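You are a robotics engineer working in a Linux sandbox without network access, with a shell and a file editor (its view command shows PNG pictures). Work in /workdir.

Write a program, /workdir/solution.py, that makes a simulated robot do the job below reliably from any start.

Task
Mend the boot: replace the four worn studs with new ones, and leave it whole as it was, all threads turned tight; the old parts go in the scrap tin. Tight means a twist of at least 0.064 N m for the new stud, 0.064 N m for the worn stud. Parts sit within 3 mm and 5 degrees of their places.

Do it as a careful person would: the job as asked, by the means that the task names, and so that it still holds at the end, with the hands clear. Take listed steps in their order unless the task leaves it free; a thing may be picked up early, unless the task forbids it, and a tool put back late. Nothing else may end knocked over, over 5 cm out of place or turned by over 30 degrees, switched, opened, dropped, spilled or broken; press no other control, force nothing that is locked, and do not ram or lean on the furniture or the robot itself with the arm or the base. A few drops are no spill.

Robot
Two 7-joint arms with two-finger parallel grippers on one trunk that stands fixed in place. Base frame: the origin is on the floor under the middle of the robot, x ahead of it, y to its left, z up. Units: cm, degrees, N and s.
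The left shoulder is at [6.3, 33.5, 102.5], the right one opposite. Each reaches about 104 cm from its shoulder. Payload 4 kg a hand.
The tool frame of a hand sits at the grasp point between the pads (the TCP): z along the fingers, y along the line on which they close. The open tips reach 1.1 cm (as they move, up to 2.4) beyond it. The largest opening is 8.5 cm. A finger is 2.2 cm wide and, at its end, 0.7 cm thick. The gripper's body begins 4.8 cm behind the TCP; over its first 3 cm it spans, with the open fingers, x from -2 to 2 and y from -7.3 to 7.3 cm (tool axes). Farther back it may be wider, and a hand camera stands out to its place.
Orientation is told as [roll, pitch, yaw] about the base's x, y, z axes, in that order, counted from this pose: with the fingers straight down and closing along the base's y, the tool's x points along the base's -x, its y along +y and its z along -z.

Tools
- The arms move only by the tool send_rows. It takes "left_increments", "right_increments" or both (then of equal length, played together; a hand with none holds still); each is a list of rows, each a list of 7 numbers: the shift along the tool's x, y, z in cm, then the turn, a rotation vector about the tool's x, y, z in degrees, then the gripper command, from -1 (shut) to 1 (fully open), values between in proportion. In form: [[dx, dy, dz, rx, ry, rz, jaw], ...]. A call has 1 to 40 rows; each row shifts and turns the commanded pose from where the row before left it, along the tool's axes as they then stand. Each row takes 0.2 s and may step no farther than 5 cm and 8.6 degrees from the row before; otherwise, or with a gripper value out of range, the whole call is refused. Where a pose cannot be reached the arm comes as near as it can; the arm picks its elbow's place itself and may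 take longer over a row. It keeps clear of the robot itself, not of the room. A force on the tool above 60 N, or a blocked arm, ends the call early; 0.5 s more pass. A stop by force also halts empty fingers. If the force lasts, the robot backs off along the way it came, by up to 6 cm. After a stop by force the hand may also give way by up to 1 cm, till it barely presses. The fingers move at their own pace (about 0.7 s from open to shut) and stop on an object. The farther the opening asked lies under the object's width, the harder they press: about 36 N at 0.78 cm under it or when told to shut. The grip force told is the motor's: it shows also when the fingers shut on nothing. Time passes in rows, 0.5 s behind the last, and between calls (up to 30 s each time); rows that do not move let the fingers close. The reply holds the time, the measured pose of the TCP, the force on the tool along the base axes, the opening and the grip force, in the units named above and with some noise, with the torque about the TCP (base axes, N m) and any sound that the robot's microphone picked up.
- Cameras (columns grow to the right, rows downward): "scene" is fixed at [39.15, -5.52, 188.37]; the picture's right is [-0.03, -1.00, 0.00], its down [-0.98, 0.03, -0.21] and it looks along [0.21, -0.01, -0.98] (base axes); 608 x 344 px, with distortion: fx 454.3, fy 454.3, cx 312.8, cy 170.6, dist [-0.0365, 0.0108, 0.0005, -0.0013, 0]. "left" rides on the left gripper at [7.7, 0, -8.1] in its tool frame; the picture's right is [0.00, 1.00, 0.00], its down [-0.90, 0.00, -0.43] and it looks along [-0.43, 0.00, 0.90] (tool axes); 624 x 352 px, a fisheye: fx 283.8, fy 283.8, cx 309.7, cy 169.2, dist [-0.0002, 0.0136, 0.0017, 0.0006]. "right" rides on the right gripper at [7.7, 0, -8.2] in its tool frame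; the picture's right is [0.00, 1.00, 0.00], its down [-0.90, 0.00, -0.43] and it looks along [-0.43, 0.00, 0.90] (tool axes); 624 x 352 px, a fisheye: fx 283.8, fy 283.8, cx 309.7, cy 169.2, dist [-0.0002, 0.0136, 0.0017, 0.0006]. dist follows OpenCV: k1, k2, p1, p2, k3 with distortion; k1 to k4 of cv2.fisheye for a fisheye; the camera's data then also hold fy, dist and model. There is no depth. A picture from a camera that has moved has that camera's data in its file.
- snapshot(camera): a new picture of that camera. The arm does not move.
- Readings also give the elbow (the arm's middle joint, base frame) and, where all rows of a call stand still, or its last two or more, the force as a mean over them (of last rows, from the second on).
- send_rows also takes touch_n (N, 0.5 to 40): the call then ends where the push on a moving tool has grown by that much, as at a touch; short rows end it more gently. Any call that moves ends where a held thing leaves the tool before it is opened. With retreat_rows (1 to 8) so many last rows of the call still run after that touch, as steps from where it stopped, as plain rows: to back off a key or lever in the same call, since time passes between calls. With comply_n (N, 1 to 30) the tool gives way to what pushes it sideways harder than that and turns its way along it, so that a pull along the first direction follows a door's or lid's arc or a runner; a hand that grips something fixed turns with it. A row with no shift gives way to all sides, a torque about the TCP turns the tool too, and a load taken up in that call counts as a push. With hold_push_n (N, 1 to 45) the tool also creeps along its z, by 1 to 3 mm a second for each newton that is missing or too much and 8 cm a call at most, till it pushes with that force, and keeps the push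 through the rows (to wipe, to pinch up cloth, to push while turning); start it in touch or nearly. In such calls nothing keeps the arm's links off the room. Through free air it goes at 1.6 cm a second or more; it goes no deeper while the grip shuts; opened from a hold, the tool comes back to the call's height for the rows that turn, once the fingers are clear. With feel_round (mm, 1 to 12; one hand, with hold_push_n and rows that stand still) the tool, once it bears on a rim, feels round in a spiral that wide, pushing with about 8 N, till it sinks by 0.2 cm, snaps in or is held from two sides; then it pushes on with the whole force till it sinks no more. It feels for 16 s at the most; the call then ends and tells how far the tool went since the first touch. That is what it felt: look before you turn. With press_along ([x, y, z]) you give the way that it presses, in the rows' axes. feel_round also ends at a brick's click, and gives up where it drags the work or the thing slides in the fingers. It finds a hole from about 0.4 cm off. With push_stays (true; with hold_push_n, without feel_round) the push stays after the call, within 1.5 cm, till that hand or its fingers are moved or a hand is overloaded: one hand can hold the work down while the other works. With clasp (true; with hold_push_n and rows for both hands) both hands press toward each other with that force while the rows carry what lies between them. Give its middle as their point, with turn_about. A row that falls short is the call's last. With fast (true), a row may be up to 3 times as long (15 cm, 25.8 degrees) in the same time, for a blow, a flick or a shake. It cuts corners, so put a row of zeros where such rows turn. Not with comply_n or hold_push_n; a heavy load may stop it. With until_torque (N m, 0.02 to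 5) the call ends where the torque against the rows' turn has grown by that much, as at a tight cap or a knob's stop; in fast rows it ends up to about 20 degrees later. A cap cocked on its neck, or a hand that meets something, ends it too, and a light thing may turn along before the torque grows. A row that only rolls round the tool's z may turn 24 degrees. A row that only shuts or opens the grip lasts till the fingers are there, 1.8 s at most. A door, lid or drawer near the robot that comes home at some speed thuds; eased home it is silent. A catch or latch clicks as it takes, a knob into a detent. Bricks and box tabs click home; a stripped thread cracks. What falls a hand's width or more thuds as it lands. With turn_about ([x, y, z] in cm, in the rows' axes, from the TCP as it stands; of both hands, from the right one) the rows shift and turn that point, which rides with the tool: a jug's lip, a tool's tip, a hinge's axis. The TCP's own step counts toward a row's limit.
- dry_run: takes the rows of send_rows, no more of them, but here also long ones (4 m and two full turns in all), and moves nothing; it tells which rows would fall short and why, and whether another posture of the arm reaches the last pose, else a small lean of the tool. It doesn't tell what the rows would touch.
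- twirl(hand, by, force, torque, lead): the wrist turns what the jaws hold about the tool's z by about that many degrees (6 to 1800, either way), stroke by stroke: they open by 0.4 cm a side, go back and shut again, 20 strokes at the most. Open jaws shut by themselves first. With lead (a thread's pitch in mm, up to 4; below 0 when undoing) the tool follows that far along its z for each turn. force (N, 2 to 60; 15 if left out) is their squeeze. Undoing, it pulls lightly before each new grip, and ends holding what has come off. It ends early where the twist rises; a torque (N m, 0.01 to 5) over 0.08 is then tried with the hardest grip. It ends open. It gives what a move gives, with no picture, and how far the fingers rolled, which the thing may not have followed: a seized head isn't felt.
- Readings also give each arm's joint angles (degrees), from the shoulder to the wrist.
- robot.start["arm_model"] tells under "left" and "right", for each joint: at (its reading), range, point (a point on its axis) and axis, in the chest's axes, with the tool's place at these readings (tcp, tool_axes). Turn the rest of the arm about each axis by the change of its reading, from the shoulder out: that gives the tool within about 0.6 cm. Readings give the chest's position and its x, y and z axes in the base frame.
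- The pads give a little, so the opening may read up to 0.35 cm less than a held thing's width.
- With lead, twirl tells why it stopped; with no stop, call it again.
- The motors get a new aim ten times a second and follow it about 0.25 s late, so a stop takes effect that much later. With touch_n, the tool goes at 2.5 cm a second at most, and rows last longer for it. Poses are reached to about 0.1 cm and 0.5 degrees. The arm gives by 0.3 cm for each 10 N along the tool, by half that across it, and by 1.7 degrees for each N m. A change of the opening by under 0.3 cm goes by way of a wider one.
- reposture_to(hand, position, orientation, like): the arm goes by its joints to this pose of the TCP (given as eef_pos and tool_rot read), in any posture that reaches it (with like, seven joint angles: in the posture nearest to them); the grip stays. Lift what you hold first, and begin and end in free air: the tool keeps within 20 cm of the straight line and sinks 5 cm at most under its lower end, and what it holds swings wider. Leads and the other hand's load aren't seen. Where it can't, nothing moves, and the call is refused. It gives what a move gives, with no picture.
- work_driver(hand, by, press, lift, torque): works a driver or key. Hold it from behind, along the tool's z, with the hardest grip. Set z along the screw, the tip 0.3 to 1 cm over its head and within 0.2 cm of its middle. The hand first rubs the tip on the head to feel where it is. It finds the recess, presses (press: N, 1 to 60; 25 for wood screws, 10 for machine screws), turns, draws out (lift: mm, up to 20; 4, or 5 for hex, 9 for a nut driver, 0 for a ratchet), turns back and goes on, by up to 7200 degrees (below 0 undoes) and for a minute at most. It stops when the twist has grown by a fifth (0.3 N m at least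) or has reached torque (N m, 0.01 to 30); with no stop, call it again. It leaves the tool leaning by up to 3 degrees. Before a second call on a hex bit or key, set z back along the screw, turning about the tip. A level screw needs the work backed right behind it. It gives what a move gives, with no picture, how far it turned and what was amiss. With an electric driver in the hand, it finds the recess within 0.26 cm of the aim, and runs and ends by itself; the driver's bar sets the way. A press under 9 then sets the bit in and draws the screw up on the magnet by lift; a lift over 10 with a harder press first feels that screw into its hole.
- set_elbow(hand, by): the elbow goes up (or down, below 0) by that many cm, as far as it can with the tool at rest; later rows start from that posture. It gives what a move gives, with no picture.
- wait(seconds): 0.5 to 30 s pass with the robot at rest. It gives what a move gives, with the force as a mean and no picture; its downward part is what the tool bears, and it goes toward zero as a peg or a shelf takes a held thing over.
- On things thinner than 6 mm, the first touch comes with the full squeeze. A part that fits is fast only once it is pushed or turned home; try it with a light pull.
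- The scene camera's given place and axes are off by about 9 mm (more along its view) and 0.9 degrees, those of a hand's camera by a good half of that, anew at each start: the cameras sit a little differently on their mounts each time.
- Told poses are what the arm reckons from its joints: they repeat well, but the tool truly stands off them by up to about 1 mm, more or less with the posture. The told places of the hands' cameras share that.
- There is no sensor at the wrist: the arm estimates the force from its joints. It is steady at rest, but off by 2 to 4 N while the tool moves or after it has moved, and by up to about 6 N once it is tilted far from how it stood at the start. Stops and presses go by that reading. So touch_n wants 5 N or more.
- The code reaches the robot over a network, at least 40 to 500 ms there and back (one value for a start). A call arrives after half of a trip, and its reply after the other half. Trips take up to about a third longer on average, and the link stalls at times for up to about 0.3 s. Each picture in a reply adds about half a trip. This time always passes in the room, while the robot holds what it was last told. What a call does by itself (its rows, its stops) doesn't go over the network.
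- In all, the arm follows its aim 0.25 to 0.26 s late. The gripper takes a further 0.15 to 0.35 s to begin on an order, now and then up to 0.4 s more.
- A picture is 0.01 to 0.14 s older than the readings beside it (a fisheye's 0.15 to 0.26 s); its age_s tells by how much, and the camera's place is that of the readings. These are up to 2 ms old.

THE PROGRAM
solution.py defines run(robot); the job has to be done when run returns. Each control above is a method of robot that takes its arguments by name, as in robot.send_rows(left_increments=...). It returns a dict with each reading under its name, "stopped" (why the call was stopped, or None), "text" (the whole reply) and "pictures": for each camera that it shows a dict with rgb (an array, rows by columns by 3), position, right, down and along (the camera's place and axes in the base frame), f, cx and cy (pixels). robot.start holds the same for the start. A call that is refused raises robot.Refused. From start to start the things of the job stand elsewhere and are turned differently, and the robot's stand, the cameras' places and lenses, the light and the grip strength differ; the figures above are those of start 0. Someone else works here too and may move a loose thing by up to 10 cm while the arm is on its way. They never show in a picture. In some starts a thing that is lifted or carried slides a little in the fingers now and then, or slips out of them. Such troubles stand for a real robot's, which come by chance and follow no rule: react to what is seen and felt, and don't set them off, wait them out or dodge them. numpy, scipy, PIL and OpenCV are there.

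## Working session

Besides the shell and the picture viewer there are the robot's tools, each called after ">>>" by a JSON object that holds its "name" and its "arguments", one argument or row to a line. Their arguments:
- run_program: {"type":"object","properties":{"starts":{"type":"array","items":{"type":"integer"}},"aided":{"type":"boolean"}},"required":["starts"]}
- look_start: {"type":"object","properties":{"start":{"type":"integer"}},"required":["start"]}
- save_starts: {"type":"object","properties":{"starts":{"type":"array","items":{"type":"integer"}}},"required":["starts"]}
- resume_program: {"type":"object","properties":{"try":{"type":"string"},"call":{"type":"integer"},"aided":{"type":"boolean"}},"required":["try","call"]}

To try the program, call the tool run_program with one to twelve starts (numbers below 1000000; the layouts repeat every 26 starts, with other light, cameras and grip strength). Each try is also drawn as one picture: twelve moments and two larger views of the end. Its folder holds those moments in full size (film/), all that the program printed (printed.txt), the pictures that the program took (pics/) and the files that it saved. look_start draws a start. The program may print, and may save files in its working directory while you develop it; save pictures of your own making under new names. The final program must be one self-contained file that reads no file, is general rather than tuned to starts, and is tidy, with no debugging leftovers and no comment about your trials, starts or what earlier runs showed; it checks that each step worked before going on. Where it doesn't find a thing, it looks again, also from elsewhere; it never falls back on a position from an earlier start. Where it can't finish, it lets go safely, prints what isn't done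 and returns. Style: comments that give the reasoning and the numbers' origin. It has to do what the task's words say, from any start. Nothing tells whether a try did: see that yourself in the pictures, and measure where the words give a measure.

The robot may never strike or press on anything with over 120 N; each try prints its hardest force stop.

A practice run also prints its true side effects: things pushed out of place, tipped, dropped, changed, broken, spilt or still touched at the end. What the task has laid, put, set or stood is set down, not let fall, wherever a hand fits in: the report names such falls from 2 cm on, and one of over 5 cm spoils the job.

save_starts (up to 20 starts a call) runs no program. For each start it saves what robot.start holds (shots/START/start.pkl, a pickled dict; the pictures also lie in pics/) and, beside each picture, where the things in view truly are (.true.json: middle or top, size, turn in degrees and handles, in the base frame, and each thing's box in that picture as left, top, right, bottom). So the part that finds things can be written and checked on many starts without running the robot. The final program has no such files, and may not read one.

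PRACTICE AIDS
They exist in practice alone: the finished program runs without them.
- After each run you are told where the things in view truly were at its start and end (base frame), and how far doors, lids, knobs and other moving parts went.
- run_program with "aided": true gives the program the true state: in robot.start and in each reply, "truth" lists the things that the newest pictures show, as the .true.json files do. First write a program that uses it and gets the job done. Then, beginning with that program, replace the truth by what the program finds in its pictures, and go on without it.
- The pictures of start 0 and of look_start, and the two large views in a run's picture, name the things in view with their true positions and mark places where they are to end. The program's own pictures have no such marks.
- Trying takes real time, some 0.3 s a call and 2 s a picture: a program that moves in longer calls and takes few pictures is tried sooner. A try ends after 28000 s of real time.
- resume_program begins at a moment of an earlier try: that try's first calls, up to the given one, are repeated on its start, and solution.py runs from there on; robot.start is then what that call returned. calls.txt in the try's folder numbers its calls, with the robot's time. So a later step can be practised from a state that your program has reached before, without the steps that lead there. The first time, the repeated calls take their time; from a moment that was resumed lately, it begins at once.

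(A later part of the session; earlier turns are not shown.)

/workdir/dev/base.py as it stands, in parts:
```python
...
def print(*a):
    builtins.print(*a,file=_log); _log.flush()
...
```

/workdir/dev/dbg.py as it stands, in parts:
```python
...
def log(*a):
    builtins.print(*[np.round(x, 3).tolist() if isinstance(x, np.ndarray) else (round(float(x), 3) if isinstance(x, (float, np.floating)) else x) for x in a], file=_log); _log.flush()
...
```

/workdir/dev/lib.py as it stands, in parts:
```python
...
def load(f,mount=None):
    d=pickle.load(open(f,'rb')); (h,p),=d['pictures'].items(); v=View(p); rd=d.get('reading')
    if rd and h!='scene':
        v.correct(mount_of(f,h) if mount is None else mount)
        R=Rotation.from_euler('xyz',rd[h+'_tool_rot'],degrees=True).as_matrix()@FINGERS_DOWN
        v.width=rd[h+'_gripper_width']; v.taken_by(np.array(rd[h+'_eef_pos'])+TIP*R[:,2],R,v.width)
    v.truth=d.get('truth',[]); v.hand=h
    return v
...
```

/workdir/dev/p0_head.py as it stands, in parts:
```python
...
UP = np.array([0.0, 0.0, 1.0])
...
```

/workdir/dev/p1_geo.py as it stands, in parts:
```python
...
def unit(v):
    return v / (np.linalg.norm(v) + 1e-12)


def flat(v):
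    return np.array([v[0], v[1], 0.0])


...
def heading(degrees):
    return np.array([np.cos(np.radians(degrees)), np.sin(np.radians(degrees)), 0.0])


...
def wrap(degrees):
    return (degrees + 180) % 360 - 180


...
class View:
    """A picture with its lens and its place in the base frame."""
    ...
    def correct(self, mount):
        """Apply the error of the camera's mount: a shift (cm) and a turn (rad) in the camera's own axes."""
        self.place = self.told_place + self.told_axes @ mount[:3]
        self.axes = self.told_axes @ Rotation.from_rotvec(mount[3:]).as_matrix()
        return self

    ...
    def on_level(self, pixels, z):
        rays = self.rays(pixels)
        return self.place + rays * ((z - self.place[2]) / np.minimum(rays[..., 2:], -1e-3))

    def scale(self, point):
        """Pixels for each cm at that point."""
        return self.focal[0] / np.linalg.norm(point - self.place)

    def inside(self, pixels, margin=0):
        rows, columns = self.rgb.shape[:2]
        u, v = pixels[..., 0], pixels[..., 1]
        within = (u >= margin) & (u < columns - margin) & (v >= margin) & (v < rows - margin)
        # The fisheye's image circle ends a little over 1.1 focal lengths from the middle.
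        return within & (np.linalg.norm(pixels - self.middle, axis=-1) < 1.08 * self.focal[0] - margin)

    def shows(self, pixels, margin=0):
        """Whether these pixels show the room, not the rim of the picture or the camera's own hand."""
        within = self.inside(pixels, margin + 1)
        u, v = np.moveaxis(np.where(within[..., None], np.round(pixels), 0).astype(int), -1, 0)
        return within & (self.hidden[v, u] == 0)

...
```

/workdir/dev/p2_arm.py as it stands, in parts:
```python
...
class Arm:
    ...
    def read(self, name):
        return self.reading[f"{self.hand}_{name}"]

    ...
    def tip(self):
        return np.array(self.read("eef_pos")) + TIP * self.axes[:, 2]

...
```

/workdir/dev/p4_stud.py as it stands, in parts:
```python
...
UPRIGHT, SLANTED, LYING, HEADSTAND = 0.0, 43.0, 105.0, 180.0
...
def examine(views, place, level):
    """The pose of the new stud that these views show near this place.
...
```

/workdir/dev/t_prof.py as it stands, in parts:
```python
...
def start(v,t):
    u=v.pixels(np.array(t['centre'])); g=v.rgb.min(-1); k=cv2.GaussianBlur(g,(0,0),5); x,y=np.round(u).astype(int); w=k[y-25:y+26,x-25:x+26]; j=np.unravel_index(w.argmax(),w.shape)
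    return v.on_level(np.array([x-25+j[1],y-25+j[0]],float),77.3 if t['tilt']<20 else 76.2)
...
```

```bash
cd /workdir
cat > dev/lay2.py <<'E'
exec(open('/workdir/dev/lib.py').read())
import json,collections
L=collections.defaultdict(dict)
def add(s,d):
    for t in d:
        p=t.get('centre',t.get('top',t.get('middle')))
        if p is None: continue
        L[s%26].setdefault(t['name'],{})[tuple(p)]=t
for f in glob.glob('shots/*/pics/*.true.json'):
    d=json.load(open(f)); add(int(f.split('/')[1]),d if isinstance(d,list) else d.get('things',d))
print({n for s in L for n in L[s]})
for s in range(26):
    W=np.array(list(L[s]['worn stud'])); H=np.array([p for p in L[s]['new stud'] if p[2]>80]); yaw=list(L[s]['worn stud'].values())[0]['yaw']
    u=heading(yaw); v=np.cross(UP,u); o=H.mean(0)+15.9*u if len(H)==2 else W.mean(0)
    def b(p): d=np.array(p)-o; return (round(d@u),round(d@v))
    g=lambda n:[(b(p),round(wrap(t['yaw']-yaw)),)+((t['size'],) if s<4 and n=='stud leaflet' else ()) for p,t in L[s].get(n,{}).items()][:1]
    print(s,[b(p) for p in L[s]['new stud'] if p[2]<80],'tin',g('scrap tin'),'leaf',g('stud leaflet'),'blk',g('stud block'))
for n in L[0]:
    if 'stud' not in n: print(n,list(L[0][n].values())[0])
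print([list(L[s]['iron boot jack'].values())[0] for s in L if 'iron boot jack' in L[s]][0])
E
python3 dev/lay2.py
```

```text
{'black polish dauber', 'new stud', 'stud block', 'black polish lid', 'canvas white lid', 'worn stud', 'scrap tin', 'iron boot jack', 'canvas white tin', 'rugby boot'}
0 [(29, -6), (3, 10), (19, 7), (18, -13)] tin [((-29, -1), -6)] leaf [] blk [((19, -2), 0)]
1 [(24, 6), (26, -5), (15, -13), (10, 4)] tin [((-29, -3), 6)] leaf [] blk [((19, -2), 0)]
2 [(9, -8), (28, -10), (18, -13), (12, 5)] tin [((-29, 1), -1)] leaf [] blk [((19, -2), 0)]
3 [(31, -6), (2, 11), (19, 11), (11, 8)] tin [((-30, -2), 0)] leaf [] blk []
4 [(-9, -12), (21, -11), (17, -10), (23, 9)] tin [((-30, 0), 0)] leaf [] blk []
5 [(-10, -10), (10, 4), (9, 12), (31, -3)] tin [((-28, -2), -2)] leaf [] blk [((19, -2), 0)]
6 [(31, 5), (25, 8), (14, -12), (13, 12)] tin [((-30, -1), 1)] leaf [] blk [((19, -2), 0)]
7 [(16, 12), (17, -11), (3, 11), (-9, -10)] tin [((-29, -3), -4)] leaf [] blk [((19, -1), 0)]
8 [(26, 10), (15, 11), (10, 5), (3, -14)] tin [((-30, 0), 6)] leaf [] blk []
9 [(18, -12), (11, -9), (24, 7), (24, -11)] tin [((-30, -4), 6)] leaf [] blk []
10 [(9, 7), (13, 8), (12, -5), (13, -13)] tin [((-28, -1), 3)] leaf [] blk []
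11 [(25, 9), (19, 8), (10, 10), (11, -11)] tin [((-30, 2), 2)] leaf [] blk [((19, -2), 0)]
12 [(13, -13), (21, -11), (28, 7), (23, 9)] tin [((-28, -2), 1)] leaf [] blk []
13 [(-12, -12), (1, 9), (28, 1), (29, -4)] tin [((-29, 1), 5)] leaf [] blk [((19, -2), 0)]
14 [(27, -1), (30, -9), (32, 1), (11, 12)] tin [((-30, -4), -1)] leaf [] blk []
15 [(22, -14), (-12, -12), (31, -5), (31, 2)] tin [((-30, -7), -1)] leaf [] blk []
16 [(26, 5), (-5, -12), (27, -4), (20, 9)] tin [((-28, 3), 3)] leaf [] blk [((19, -2), 0)]
17 [(13, 7), (17, -12), (4, -13), (22, 8)] tin [((-29, 1), -7)] leaf [] blk []
18 [(5, 11), (3, -11), (0, 11), (9, 12)] tin [((-28, 1), -3)] leaf [] blk []
19 [(32, -4), (27, -3), (14, 11), (11, -8)] tin [((-29, 3), -9)] leaf [] blk [((19, -2), 0)]
20 [(24, 6), (28, -5), (30, 5), (23, -12)] tin [((-29, 1), 8)] leaf [] blk [((19, -2), 0)]
21 [(-6, -12), (13, 13), (31, -4), (26, -12)] tin [((-28, -5), 4)] leaf [] blk []
22 [(2, -11), (29, -3), (13, -9), (0, 12)] tin [((-30, -4), -5)] leaf [] blk [((19, -2), 0)]
23 [(27, 0), (14, -10), (16, 11)] tin [((-28, -4), 2)] leaf [] blk [((19, -2), 0)]
24 [(4, 11), (14, 5), (30, -2), (31, 4)] tin [((-29, -4), -2)] leaf [] blk []
25 [(7, 12), (23, 9), (-12, -10), (24, -12)] tin [((-29, -5), 9)] leaf [] blk []
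scrap tin {'name': 'scrap tin', 'top': [60.7, 28.2, 75.4], 'size': [11.4, 11.4], 'yaw': -96.0}
rugby boot {'name': 'rugby boot', 'centre': [61.9, 4.2, 85.9], 'size': [31.2, 10.0, 9.4], 'yaw': -90.0, 'tilt': 0, 'foot_top_z': [81.1, 90.7], 'box': [184, 208, 345, 275]}
iron boot jack {'name': 'iron boot jack', 'centre': [62.0, 6.0, 82.0], 'size': [27.0, 14.0, 14.1], 'yaw': -90.0, 'tilt': 0, 'foot_top_z': [75.0, 89.1], 'box': [180, 157, 320, 211]}
{'name': 'iron boot jack', 'centre': [67.0, -9.0, 82.0], 'size': [27.0, 14.0, 14.1], 'yaw': -90.0, 'tilt': 0, 'foot_top_z': [75.0, 89.1], 'box': [140, 178, 274, 243]}
```

```bash
cd /workdir; cat > dev/p3_see.py <<'E'
# ---------------------------------------------------------------- seeing the boot

RING = np.array([heading(a) for a in range(0, 360, 10)])
# Outlines as (radius, height over the seat): a worn stud, and the brass rim of an empty socket.
WORN = [(0.85, 0.0), (0.85, 0.8), (0.7, 1.07)]
SOCKET = [(0.47, 0.0)]


def warmth(rgb):
    """About -0.3 on the blue sole, 0 on grey and steel, +0.25 on brown, brass and wood, whatever the light."""
    return (rgb[..., 0] - rgb[..., 2]) / (rgb.sum(-1) + 20)


def is_blue(rgb):
    return (warmth(rgb) < -0.14) & (rgb[..., 2] > 1.18 * rgb[..., 1])


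def is_green(rgb):
    return rgb[..., 1] - np.maximum(rgb[..., 0], rgb[..., 2]) > 0.09 * (rgb.sum(-1) + 20)


def is_wood(rgb):
    return (warmth(rgb) > 0.13) & (rgb[..., 0] > rgb[..., 1]) & (rgb[..., 1] > 0.62 * rgb[..., 0])


def soles_in(view, level):
    """The middles of the blue patches that are large enough to be the sole or a good part of it."""
    count, labels, stats, middles = cv2.connectedComponentsWithStats(is_blue(view.rgb).astype(np.uint8))
    found = []
    for i in np.flatnonzero(stats[1:, 4] > 300) + 1:
        rows, columns = np.nonzero(labels == i)
        points = view.on_level(np.column_stack([columns, rows])[::5], level)
        area = cv2.contourArea(cv2.convexHull(points[:, :2].astype(np.float32)))
        # The whole sole covers some 250 square cm.
        if 70 < area < 450:
            found.append((abs(area - 250), points.mean(0)))
    return found


def outline_middle(view, seat, profile):
    """The middle (u, v) and the mean radius of the patch that a turned shape covers in the picture."""
    uv = view.pixels(np.vstack([RING * r + z * UP for r, z in profile]) + seat)
    x, y = uv[cv2.convexHull(uv.astype(np.float32), returnPoints=False)[:, 0]].T
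    x1, y1 = np.roll(x, -1), np.roll(y, -1)
    cross = x * y1 - x1 * y
    return np.array([(x + x1) @ cross / (3 * cross.sum()), (y + y1) @ cross / (3 * cross.sum()),
                     np.sqrt(abs(cross.sum()) / 2 / np.pi)])


def brown_spots(view):
    """Middle and mean radius of each brown or brass patch that has blue all round it."""
    warm = warmth(view.rgb)
    count, labels, stats, _ = cv2.connectedComponentsWithStats((warm > 0).astype(np.uint8))
    spots = []
    for i in np.flatnonzero((stats[:, 4] > 30) & (stats[:, 4] < 3000)):
        patch = ndimage.binary_fill_holes(labels == i).astype(np.uint8)
        near, core = cv2.dilate(patch, np.ones((7, 7))), cv2.erode(patch, np.ones((3, 3)))
        round_it, brown = warm[cv2.dilate(patch, np.ones((11, 11))) > near], np.percentile(warm[patch > 0], 65)
        if np.mean(round_it < -0.08) < 0.97 or brown < 0.08:
            continue
        share = (warm - np.median(round_it)) / (brown - np.median(round_it))
        m = cv2.moments(np.maximum(np.clip((share - 0.4) / 0.2, 0, 1) * near, core).astype(np.float32))
        spot = np.array([m["m10"] / m["m00"], m["m01"] / m["m00"], np.sqrt(m["m00"] / np.pi)])
        if view.inside(spot[:2], spot[2] + 4):
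            spots.append(spot)
    return spots


def seats_in(view, level, profile):
    """The seats, at this height, of all things with that outline which the picture shows on the sole."""
    seats = []
    for spot in brown_spots(view):
        seat = view.on_level(spot[:2], level)
        for _ in range(3):
            due = outline_middle(view, seat, profile)
            seat = seat + view.on_level(spot[:2], level) - view.on_level(due[:2], level)
        if 0.72 < spot[2] / due[2] < 1.3:
            seats.append(seat)
    return seats


def calibrate(views, seats):
    """Fit the camera's mount and the worn studs' seats to pictures from several poses.

    Returns the mount, the seats and the mean miss in pixels.
    """
    sightings = []
    for view in views:
        spots = brown_spots(view)
        for i, seat in enumerate(seats):
            due = outline_middle(view, seat, WORN)
            sightings += [(view, i, spot) for spot in spots
                          if np.linalg.norm(spot[:2] - due[:2]) < 2.4 * view.scale(seat) and 0.7 < spot[2] / due[2] < 1.3]

    def moved(x):
        return seats + np.column_stack([x[7:].reshape(-1, 2), np.full(len(seats), x[6])])

    def misses(x):
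        at = moved(x)
        seen = [outline_middle(view.correct(x[:6]), at[i], WORN)[:2] - spot[:2] for view, i, spot in sightings]
        # The mount is off by about 0.5 cm and 0.01 rad, against 0.25 px of noise in a spot's middle.
        return np.concatenate(seen + [x[:3] * 0.5, x[3:6] * 25, x[6:] * 0.02])

    fit = least_squares(misses, np.zeros(7 + 2 * len(seats)), loss="soft_l1", f_scale=0.5,
                        x_scale=[1] * 3 + [0.05] * 3 + [1] * (1 + 2 * len(seats)))
    enough = min(sum(i == k for _, i, _ in sightings) for k in range(len(seats))) >= 3
    return fit.x[:6], moved(fit.x), np.abs(fit.fun[:2 * len(sightings)]).mean() if enough else np.inf


def sample(view, points):
    """The colours that the picture shows at a grid of points, and where it shows them at all."""
    pixels = view.pixels(points).astype(np.float32)
    rgb = cv2.remap(view.rgb, pixels[..., 0], pixels[..., 1], cv2.INTER_LINEAR, borderMode=cv2.BORDER_REPLICATE)
    return rgb, view.shows(pixels)


def boot_follows(before, after, seat):
    """The share of the hand's lift between two pictures by which the sole beside the stud came along."""
    toward, sideways = unit(flat(before.tool[:, 0])), unit(flat(before.tool[:, 1]))
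    x, y = np.meshgrid(np.arange(0.85, 2.4, 0.04), np.arange(-1.6, 1.6, 0.04))
    points = seat - 0.15 * UP + x[..., None] * toward + y[..., None] * sideways
    was, shown = sample(before, points)
    shown &= is_blue(was)

    def detail(rgb):
        return (cv2.GaussianBlur(rgb, (0, 0), 1) - cv2.GaussianBlur(rgb, (0, 0), 7))[shown]

    shares = np.linspace(-0.3, 1.3, 17)
    changes = [np.abs(detail(sample(after, points + k * (after.tip - before.tip))[0]) - detail(was)).sum() for k in shares]
    return shares[np.argmin(changes)]


E
cat > dev/t_follow.py <<'E'
exec(open('/workdir/dev/lib.py').read())
import re
for s in (0,9,15,16,2):
    L=open(f'runs/010_start{s}/log.txt').read().split('\n'); n=0; looks=[]
    for l in L:
        if l.startswith('#'): n=int(l.split()[0][1:])
        if '==' in l: looks.append((l.split()[1],n+1))
    for (a,i),(b,j) in zip(looks,looks[1:]):
        if b=='pull':
            A,B=load(f'runs/010_start{s}/v{i:04d}.pkl'),load(f'runs/010_start{s}/v{j:04d}.pkl'); seat=A.tip.copy(); seat[2]=90.73
            print(s,a,(B.tip-A.tip),round(boot_follows(A,B,seat),1))
for f in ['runs/010_start0/v0077.pkl','runs/010_start0/v0100.pkl','runs/010_start16/v0077.pkl','runs/010_start16/v0100.pkl']:
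    v=load(f); print(seats_in(v,90.73,SOCKET),len(seats_in(v,90.73,WORN)),[round(s[2],1) for s in brown_spots(v)])
ok=0
for s in list(range(28))+[33,44]:
    d=pickle.load(open(f'shots/{s}/start.pkl','rb')); print(s,[[(int(a),p[:2].round().tolist()) for a,p in soles_in(View(d['pictures'][c]),90.5)] for c in ('scene','left','right')])
E
python3 dev/t_follow.py
```

```text
0 1680 [0.008 0.016 0.08 ] 1.3
0 1920 [-0.008 -0.005  0.06 ] 1.3
0 2160 [-0.024 -0.018  0.28 ] 0.2
9 1680 [-0.07 -0.03  0.05] 0.5
9 1920 [-0.004  0.011  0.08 ] 1.3
9 2160 [ 0.03 -0.02  0.28] 0.1
15 1680 [0.003 0.007 0.14 ] 1.0
15 1920 [0.023 0.013 0.2  ] 1.1
15 2160 [-0.017 -0.017  0.29 ] 0.1
16 1680 [-0.018  0.014  0.17 ] 1.0
16 1920 [ 0.016 -0.019  0.21 ] 0.8
16 2160 [-0.03  0.01  0.38] 0.0
2 1690 [-0.06  -0.014  0.059] 0.5
2 1820 [-0.104  0.016  0.179] 0.6
2 1950 [-0.125  0.03   0.26 ] 0.4
2 2080 [-0.049  0.016  0.179] 0.5
2 2210 [-0.05  0.02  0.19] 0.9
[array([64.889,  1.993, 90.73 ])] 3 [np.float64(17.0), np.float64(15.2), np.float64(6.7), np.float64(14.1)]
[array([64.901,  2.007, 90.73 ])] 3 [np.float64(16.1), np.float64(14.6), np.float64(6.5), np.float64(13.6)]
[array([64.797, -2.92 , 90.73 ])] 3 [np.float64(16.6), np.float64(15.0), np.float64(6.9), np.float64(14.0)]
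[array([64.805, -2.948, 90.73 ])] 3 [np.float64(15.7), np.float64(14.2), np.float64(6.7), np.float64(13.5)]
0 [[(9, [62.0, 4.0])], [(29, [60.0, 8.0])], [(8, [61.0, 2.0])]]
1 [[(5, [68.0, -7.0]), (89, [26.0, 7.0])], [(140, [66.0, 2.0])], [(177, [25.0, 11.0]), (115, [66.0, -14.0])]]
2 [[(20, [66.0, -2.0]), (115, [21.0, 36.0])], [(137, [66.0, 8.0])], [(179, [28.0, 14.0]), (123, [66.0, -9.0])]]
3 [[(23, [67.0, -12.0])], [(154, [63.0, -16.0])], [(91, [65.0, -18.0])]]
4 [[(4, [67.0, -15.0]), (171, [26.0, 2.0])], [(124, [67.0, -3.0])], [(63, [65.0, -16.0])]]
5 [[(3, [53.0, 2.0])], [(45, [56.0, 11.0])], [(30, [57.0, 6.0])]]
6 [[(28, [59.0, -5.0])], [(27, [60.0, 1.0])], [(148, [60.0, -10.0])]]
7 [[(134, [38.0, 50.0])], [(0, [37.0, 50.0])], [(30, [39.0, 45.0])]]
8 [[(3, [66.0, -10.0])], [(102, [64.0, 1.0])], [(51, [65.0, -11.0])]]
9 [[(5, [58.0, -16.0])], [(33, [61.0, -1.0])], [(24, [60.0, -9.0])]]
10 [[(0, [60.0, 1.0])], [(170, [59.0, -3.0]), (141, [61.0, 13.0])], [(162, [60.0, -7.0])]]
11 [[(5, [61.0, 11.0])], [(6, [60.0, 11.0])], [(5, [60.0, 7.0])]]
12 [[(86, [63.0, -16.0])], [(116, [60.0, -16.0])], [(131, [60.0, -20.0])]]
13 [[(55, [56.0, 1.0])], [(45, [56.0, 6.0])], [(8, [55.0, 1.0])]]
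14 [[(9, [55.0, -9.0])], [(9, [57.0, -4.0])], [(5, [55.0, -8.0])]]
15 [[(88, [62.0, -9.0])], [(28, [61.0, -4.0])], [(161, [60.0, -17.0]), (168, [60.0, 2.0])]]
16 [[(14, [63.0, -1.0])], [(28, [60.0, 2.0])], [(167, [59.0, 5.0])]]
17 [[(14, [68.0, -7.0]), (86, [27.0, 8.0])], [(126, [66.0, 3.0])], [(178, [25.0, 9.0]), (125, [65.0, -15.0])]]
18 [[(90, [48.0, 42.0])], [(34, [43.0, 44.0])], [(11, [44.0, 39.0])]]
19 [[(90, [59.0, -10.0])], [(163, [59.0, -14.0]), (124, [61.0, 3.0])], [(153, [61.0, -17.0]), (166, [61.0, 1.0])]]
20 [[(1, [61.0, -7.0])], [(69, [60.0, 0.0])], [(167, [60.0, 1.0]), (169, [60.0, -17.0])]]
21 [[(16, [68.0, -2.0]), (81, [24.0, 42.0])], [(147, [66.0, 9.0])], [(169, [26.0, 13.0]), (133, [65.0, -10.0])]]
22 [[(10, [60.0, -15.0]), (114, [25.0, -14.0])], [(81, [61.0, -4.0])], [(0, [60.0, -14.0])]]
23 [[(7, [62.0, 10.0])], [(107, [61.0, 16.0])], [(34, [60.0, 7.0])]]
24 [[(104, [53.0, 39.0]), (171, [2.0, 17.0])], [(11, [50.0, 44.0])], [(12, [51.0, 41.0])]]
25 [[(6, [56.0, 2.0])], [(15, [55.0, 7.0])], [(40, [56.0, 2.0])]]
26 [[(33, [60.0, 0.0])], [(61, [61.0, 6.0])], [(128, [62.0, -5.0])]]
27 [[(25, [65.0, -10.0])], [(98, [66.0, 0.0])], [(131, [66.0, -15.0])]]
33 [[(9, [39.0, 48.0])], [(20, [36.0, 51.0])], [(77, [41.0, 43.0])]]
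44 [[(55, [47.0, 40.0])], [(4, [43.0, 44.0])], [(20, [45.0, 41.0])]]
```

```bash
cd /workdir && ls dev runs shots | head -100 && cat dev/build.sh && cat dev/p0_head.py dev/p1_geo.py
```

```text
dev:
base.py
build.sh
cal0.py
cal1.py
crops.py
dbg.py
e1.py
e2.py
e3.py
e4.py
e5.py
e6.py
e7.py
e8.py
e9.py
lay.py
lay2.py
lib.py
mont.py
p0_head.py
p1_geo.py
p2_arm.py
p3_see.py
p4_stud.py
t_ex.py
t_follow.py
t_prof.py

runs:
002_start1
004_start0
005_start0
006_start0
007_start0
007_start12
007_start20
007_start9
008_start1
008_start12
008_start14
008_start16
008_start19
008_start2
008_start22
008_start3
008_start4
008_start6
008_start7
008_start8
009_start0
009_start16
009_start44
010_start0
010_start14
010_start15
010_start16
010_start2
010_start9
011_start0
012_start12
012_start14
012_start15
012_start22
012_start9

shots:
0
1
10
11
12
13
14
15
16
17
18
19
2
20
21
22
23
24
25
26
27
3
33
4
44
5
6
7
8
9
#!/bin/bash
cd /workdir; cat dev/p[0-9]_*.py > solution.py
if [ -n "$1" ]; then cat dev/dbg.py "$@" >> solution.py; fi
python3 -c "import ast;ast.parse(open('/workdir/solution.py').read())"
"""Replace the four worn studs of a rugby boot that lies sole up on its jack."""
import itertools

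import cv2
import numpy as np
from scipy import ndimage
from scipy.optimize import least_squares, minimize
from scipy.spatial.transform import Rotation

UP = np.array([0.0, 0.0, 1.0])
FINGERS_DOWN = np.diag([-1.0, 1.0, -1.0])   # the tool's axes at roll = pitch = yaw = 0

# The hand, from the robot's description (cm).
OPENING = 8.5
TIP = 2.4           # nearly shut fingers end this far beyond the TCP
PAD = 1.1           # half a finger's width
SHUT = 0.0


class Trouble(Exception):
    """A step did not work."""


# ---------------------------------------------------------------- geometry

def unit(v):
    return v / (np.linalg.norm(v) + 1e-12)


def flat(v):
    return np.array([v[0], v[1], 0.0])


def turn(axis, degrees):
    return Rotation.from_rotvec(unit(np.asarray(axis, float)) * np.radians(degrees)).as_matrix()


def heading(degrees):
    return np.array([np.cos(np.radians(degrees)), np.sin(np.radians(degrees)), 0.0])


def bearing(v):
    return np.degrees(np.arctan2(v[1], v[0]))


def wrap(degrees):
    return (degrees + 180) % 360 - 180


def angle_between(a, b):
    return np.degrees(np.arctan2(np.linalg.norm(np.cross(a, b)), a @ b))


def swing(a, b):
    """The least turn that takes direction a to direction b."""
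    return turn(np.cross(a, b), angle_between(a, b))


def tool_axes(yaw, lean=0.0):
    """Fingers down, the camera on the side opposite to heading(yaw); the wrist leans toward that heading."""
    return turn(UP, yaw) @ turn([0, 1, 0], lean) @ FINGERS_DOWN


def yaw_of(axes):
    return bearing(-(swing(axes[:, 2], -UP) @ axes[:, 0]))


class View:
    """A picture with its lens and its place in the base frame."""

    def __init__(self, picture):
        self.rgb = picture["rgb"].astype(np.float32)
        self.focal = np.array([picture["f"], picture.get("fy", picture["f"])])
        self.middle = np.array([picture["cx"], picture["cy"]])
        self.dist = np.array(picture.get("dist", np.zeros(5)), float)
        self.fisheye = picture.get("model") == "fisheye"
        told = np.column_stack([picture["right"], picture["down"], picture["along"]])
        self.told_axes = Rotation.from_matrix(told).as_matrix()
        self.told_place = np.array(picture["position"], float)
        self.correct(np.zeros(6))
        self.hidden = np.zeros(self.rgb.shape[:2], np.uint8)

    def correct(self, mount):
        """Apply the error of the camera's mount: a shift (cm) and a turn (rad) in the camera's own axes."""
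        self.place = self.told_place + self.told_axes @ mount[:3]
        self.axes = self.told_axes @ Rotation.from_rotvec(mount[3:]).as_matrix()
        return self

    def pixels(self, points):
        q = (np.asarray(points, float) - self.place) @ self.axes
        k = self.dist
        if self.fisheye:
            r = np.hypot(q[..., 0], q[..., 1]) + 1e-9
            a = np.arctan2(r, q[..., 2])
            a2 = a * a
            xy = q[..., :2] * (a * (1 + a2 * (k[0] + a2 * (k[1] + a2 * (k[2] + a2 * k[3])))) / r)[..., None]
        else:
            depth = np.maximum(q[..., 2], 1e-3)
            x, y = q[..., 0] / depth, q[..., 1] / depth
            r2 = np.minimum(x * x + y * y, 1.5)
            g = 1 + r2 * (k[0] + r2 * (k[1] + r2 * k[4]))
            xy = np.stack([x * g + 2 * k[2] * x * y + k[3] * (r2 + 2 * x * x),
                           y * g + k[2] * (r2 + 2 * y * y) + 2 * k[3] * x * y], -1)
        return xy * self.focal + self.middle

    def rays(self, pixels):
        pixels = np.asarray(pixels, float)
        xy = ((pixels - self.middle) / self.focal).reshape(-1, 1, 2)
        if self.fisheye:
            xy = cv2.fisheye.undistortPoints(xy, np.eye(3), self.dist[:4])
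        else:
            xy = cv2.undistortPoints(xy, np.eye(3), self.dist)
        rays = np.column_stack([xy[:, 0], np.ones(len(xy))]) @ self.axes.T
        rays /= np.linalg.norm(rays, axis=1, keepdims=True)
        return rays.reshape(pixels.shape[:-1] + (3,))

    def on_level(self, pixels, z):
        rays = self.rays(pixels)
        return self.place + rays * ((z - self.place[2]) / np.minimum(rays[..., 2:], -1e-3))

    def scale(self, point):
        """Pixels for each cm at that point."""
        return self.focal[0] / np.linalg.norm(point - self.place)

    def inside(self, pixels, margin=0):
        rows, columns = self.rgb.shape[:2]
        u, v = pixels[..., 0], pixels[..., 1]
        within = (u >= margin) & (u < columns - margin) & (v >= margin) & (v < rows - margin)
        # The fisheye's image circle ends a little over 1.1 focal lengths from the middle.
        return within & (np.linalg.norm(pixels - self.middle, axis=-1) < 1.08 * self.focal[0] - margin)

    def shows(self, pixels, margin=0):
        """Whether these pixels show the room, not the rim of the picture or the camera's own hand."""
        within = self.inside(pixels, margin + 1)
        u, v = np.moveaxis(np.where(within[..., None], np.round(pixels), 0).astype(int), -1, 0)
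        return within & (self.hidden[v, u] == 0)

    def taken_by(self, tip, tool, width):
        """Note the hand's pose and blank out its fingers."""
        self.tip, self.tool = tip, tool
        # The fingers draw back as they open, along an arc.
        end = tip - tool[:, 2] * 1.3 * (max(width - 1.5, 0) / 7) ** 2
        self.hidden[:] = 0
        for side in (-1, 1):
            # Half width in x, reach outward and distance from the end, of the pad and of the links behind it.
            for parts in (((1.2, 0.85, -0.1), (1.2, 1.3, 3.8)), ((1.6, 3.2, 3.3), (2.1, 5.0, 8.0))):
                corners = [end + tool @ [sx * x, side * (width / 2 + y), -back]
                           for x, out, back in parts for sx in (-1, 1) for y in (-0.08, out)]
                cv2.fillConvexPoly(self.hidden, cv2.convexHull(np.round(self.pixels(corners)).astype(np.int32)), 1)
        body = [tip + tool @ [x, y, -back] for x in (-2.1, 2.1) for y in (-4, 4) for back in (7.0, 9.0)]
        cv2.fillConvexPoly(self.hidden, cv2.convexHull(np.round(self.pixels(body)).astype(np.int32)), 1)
        return self
```

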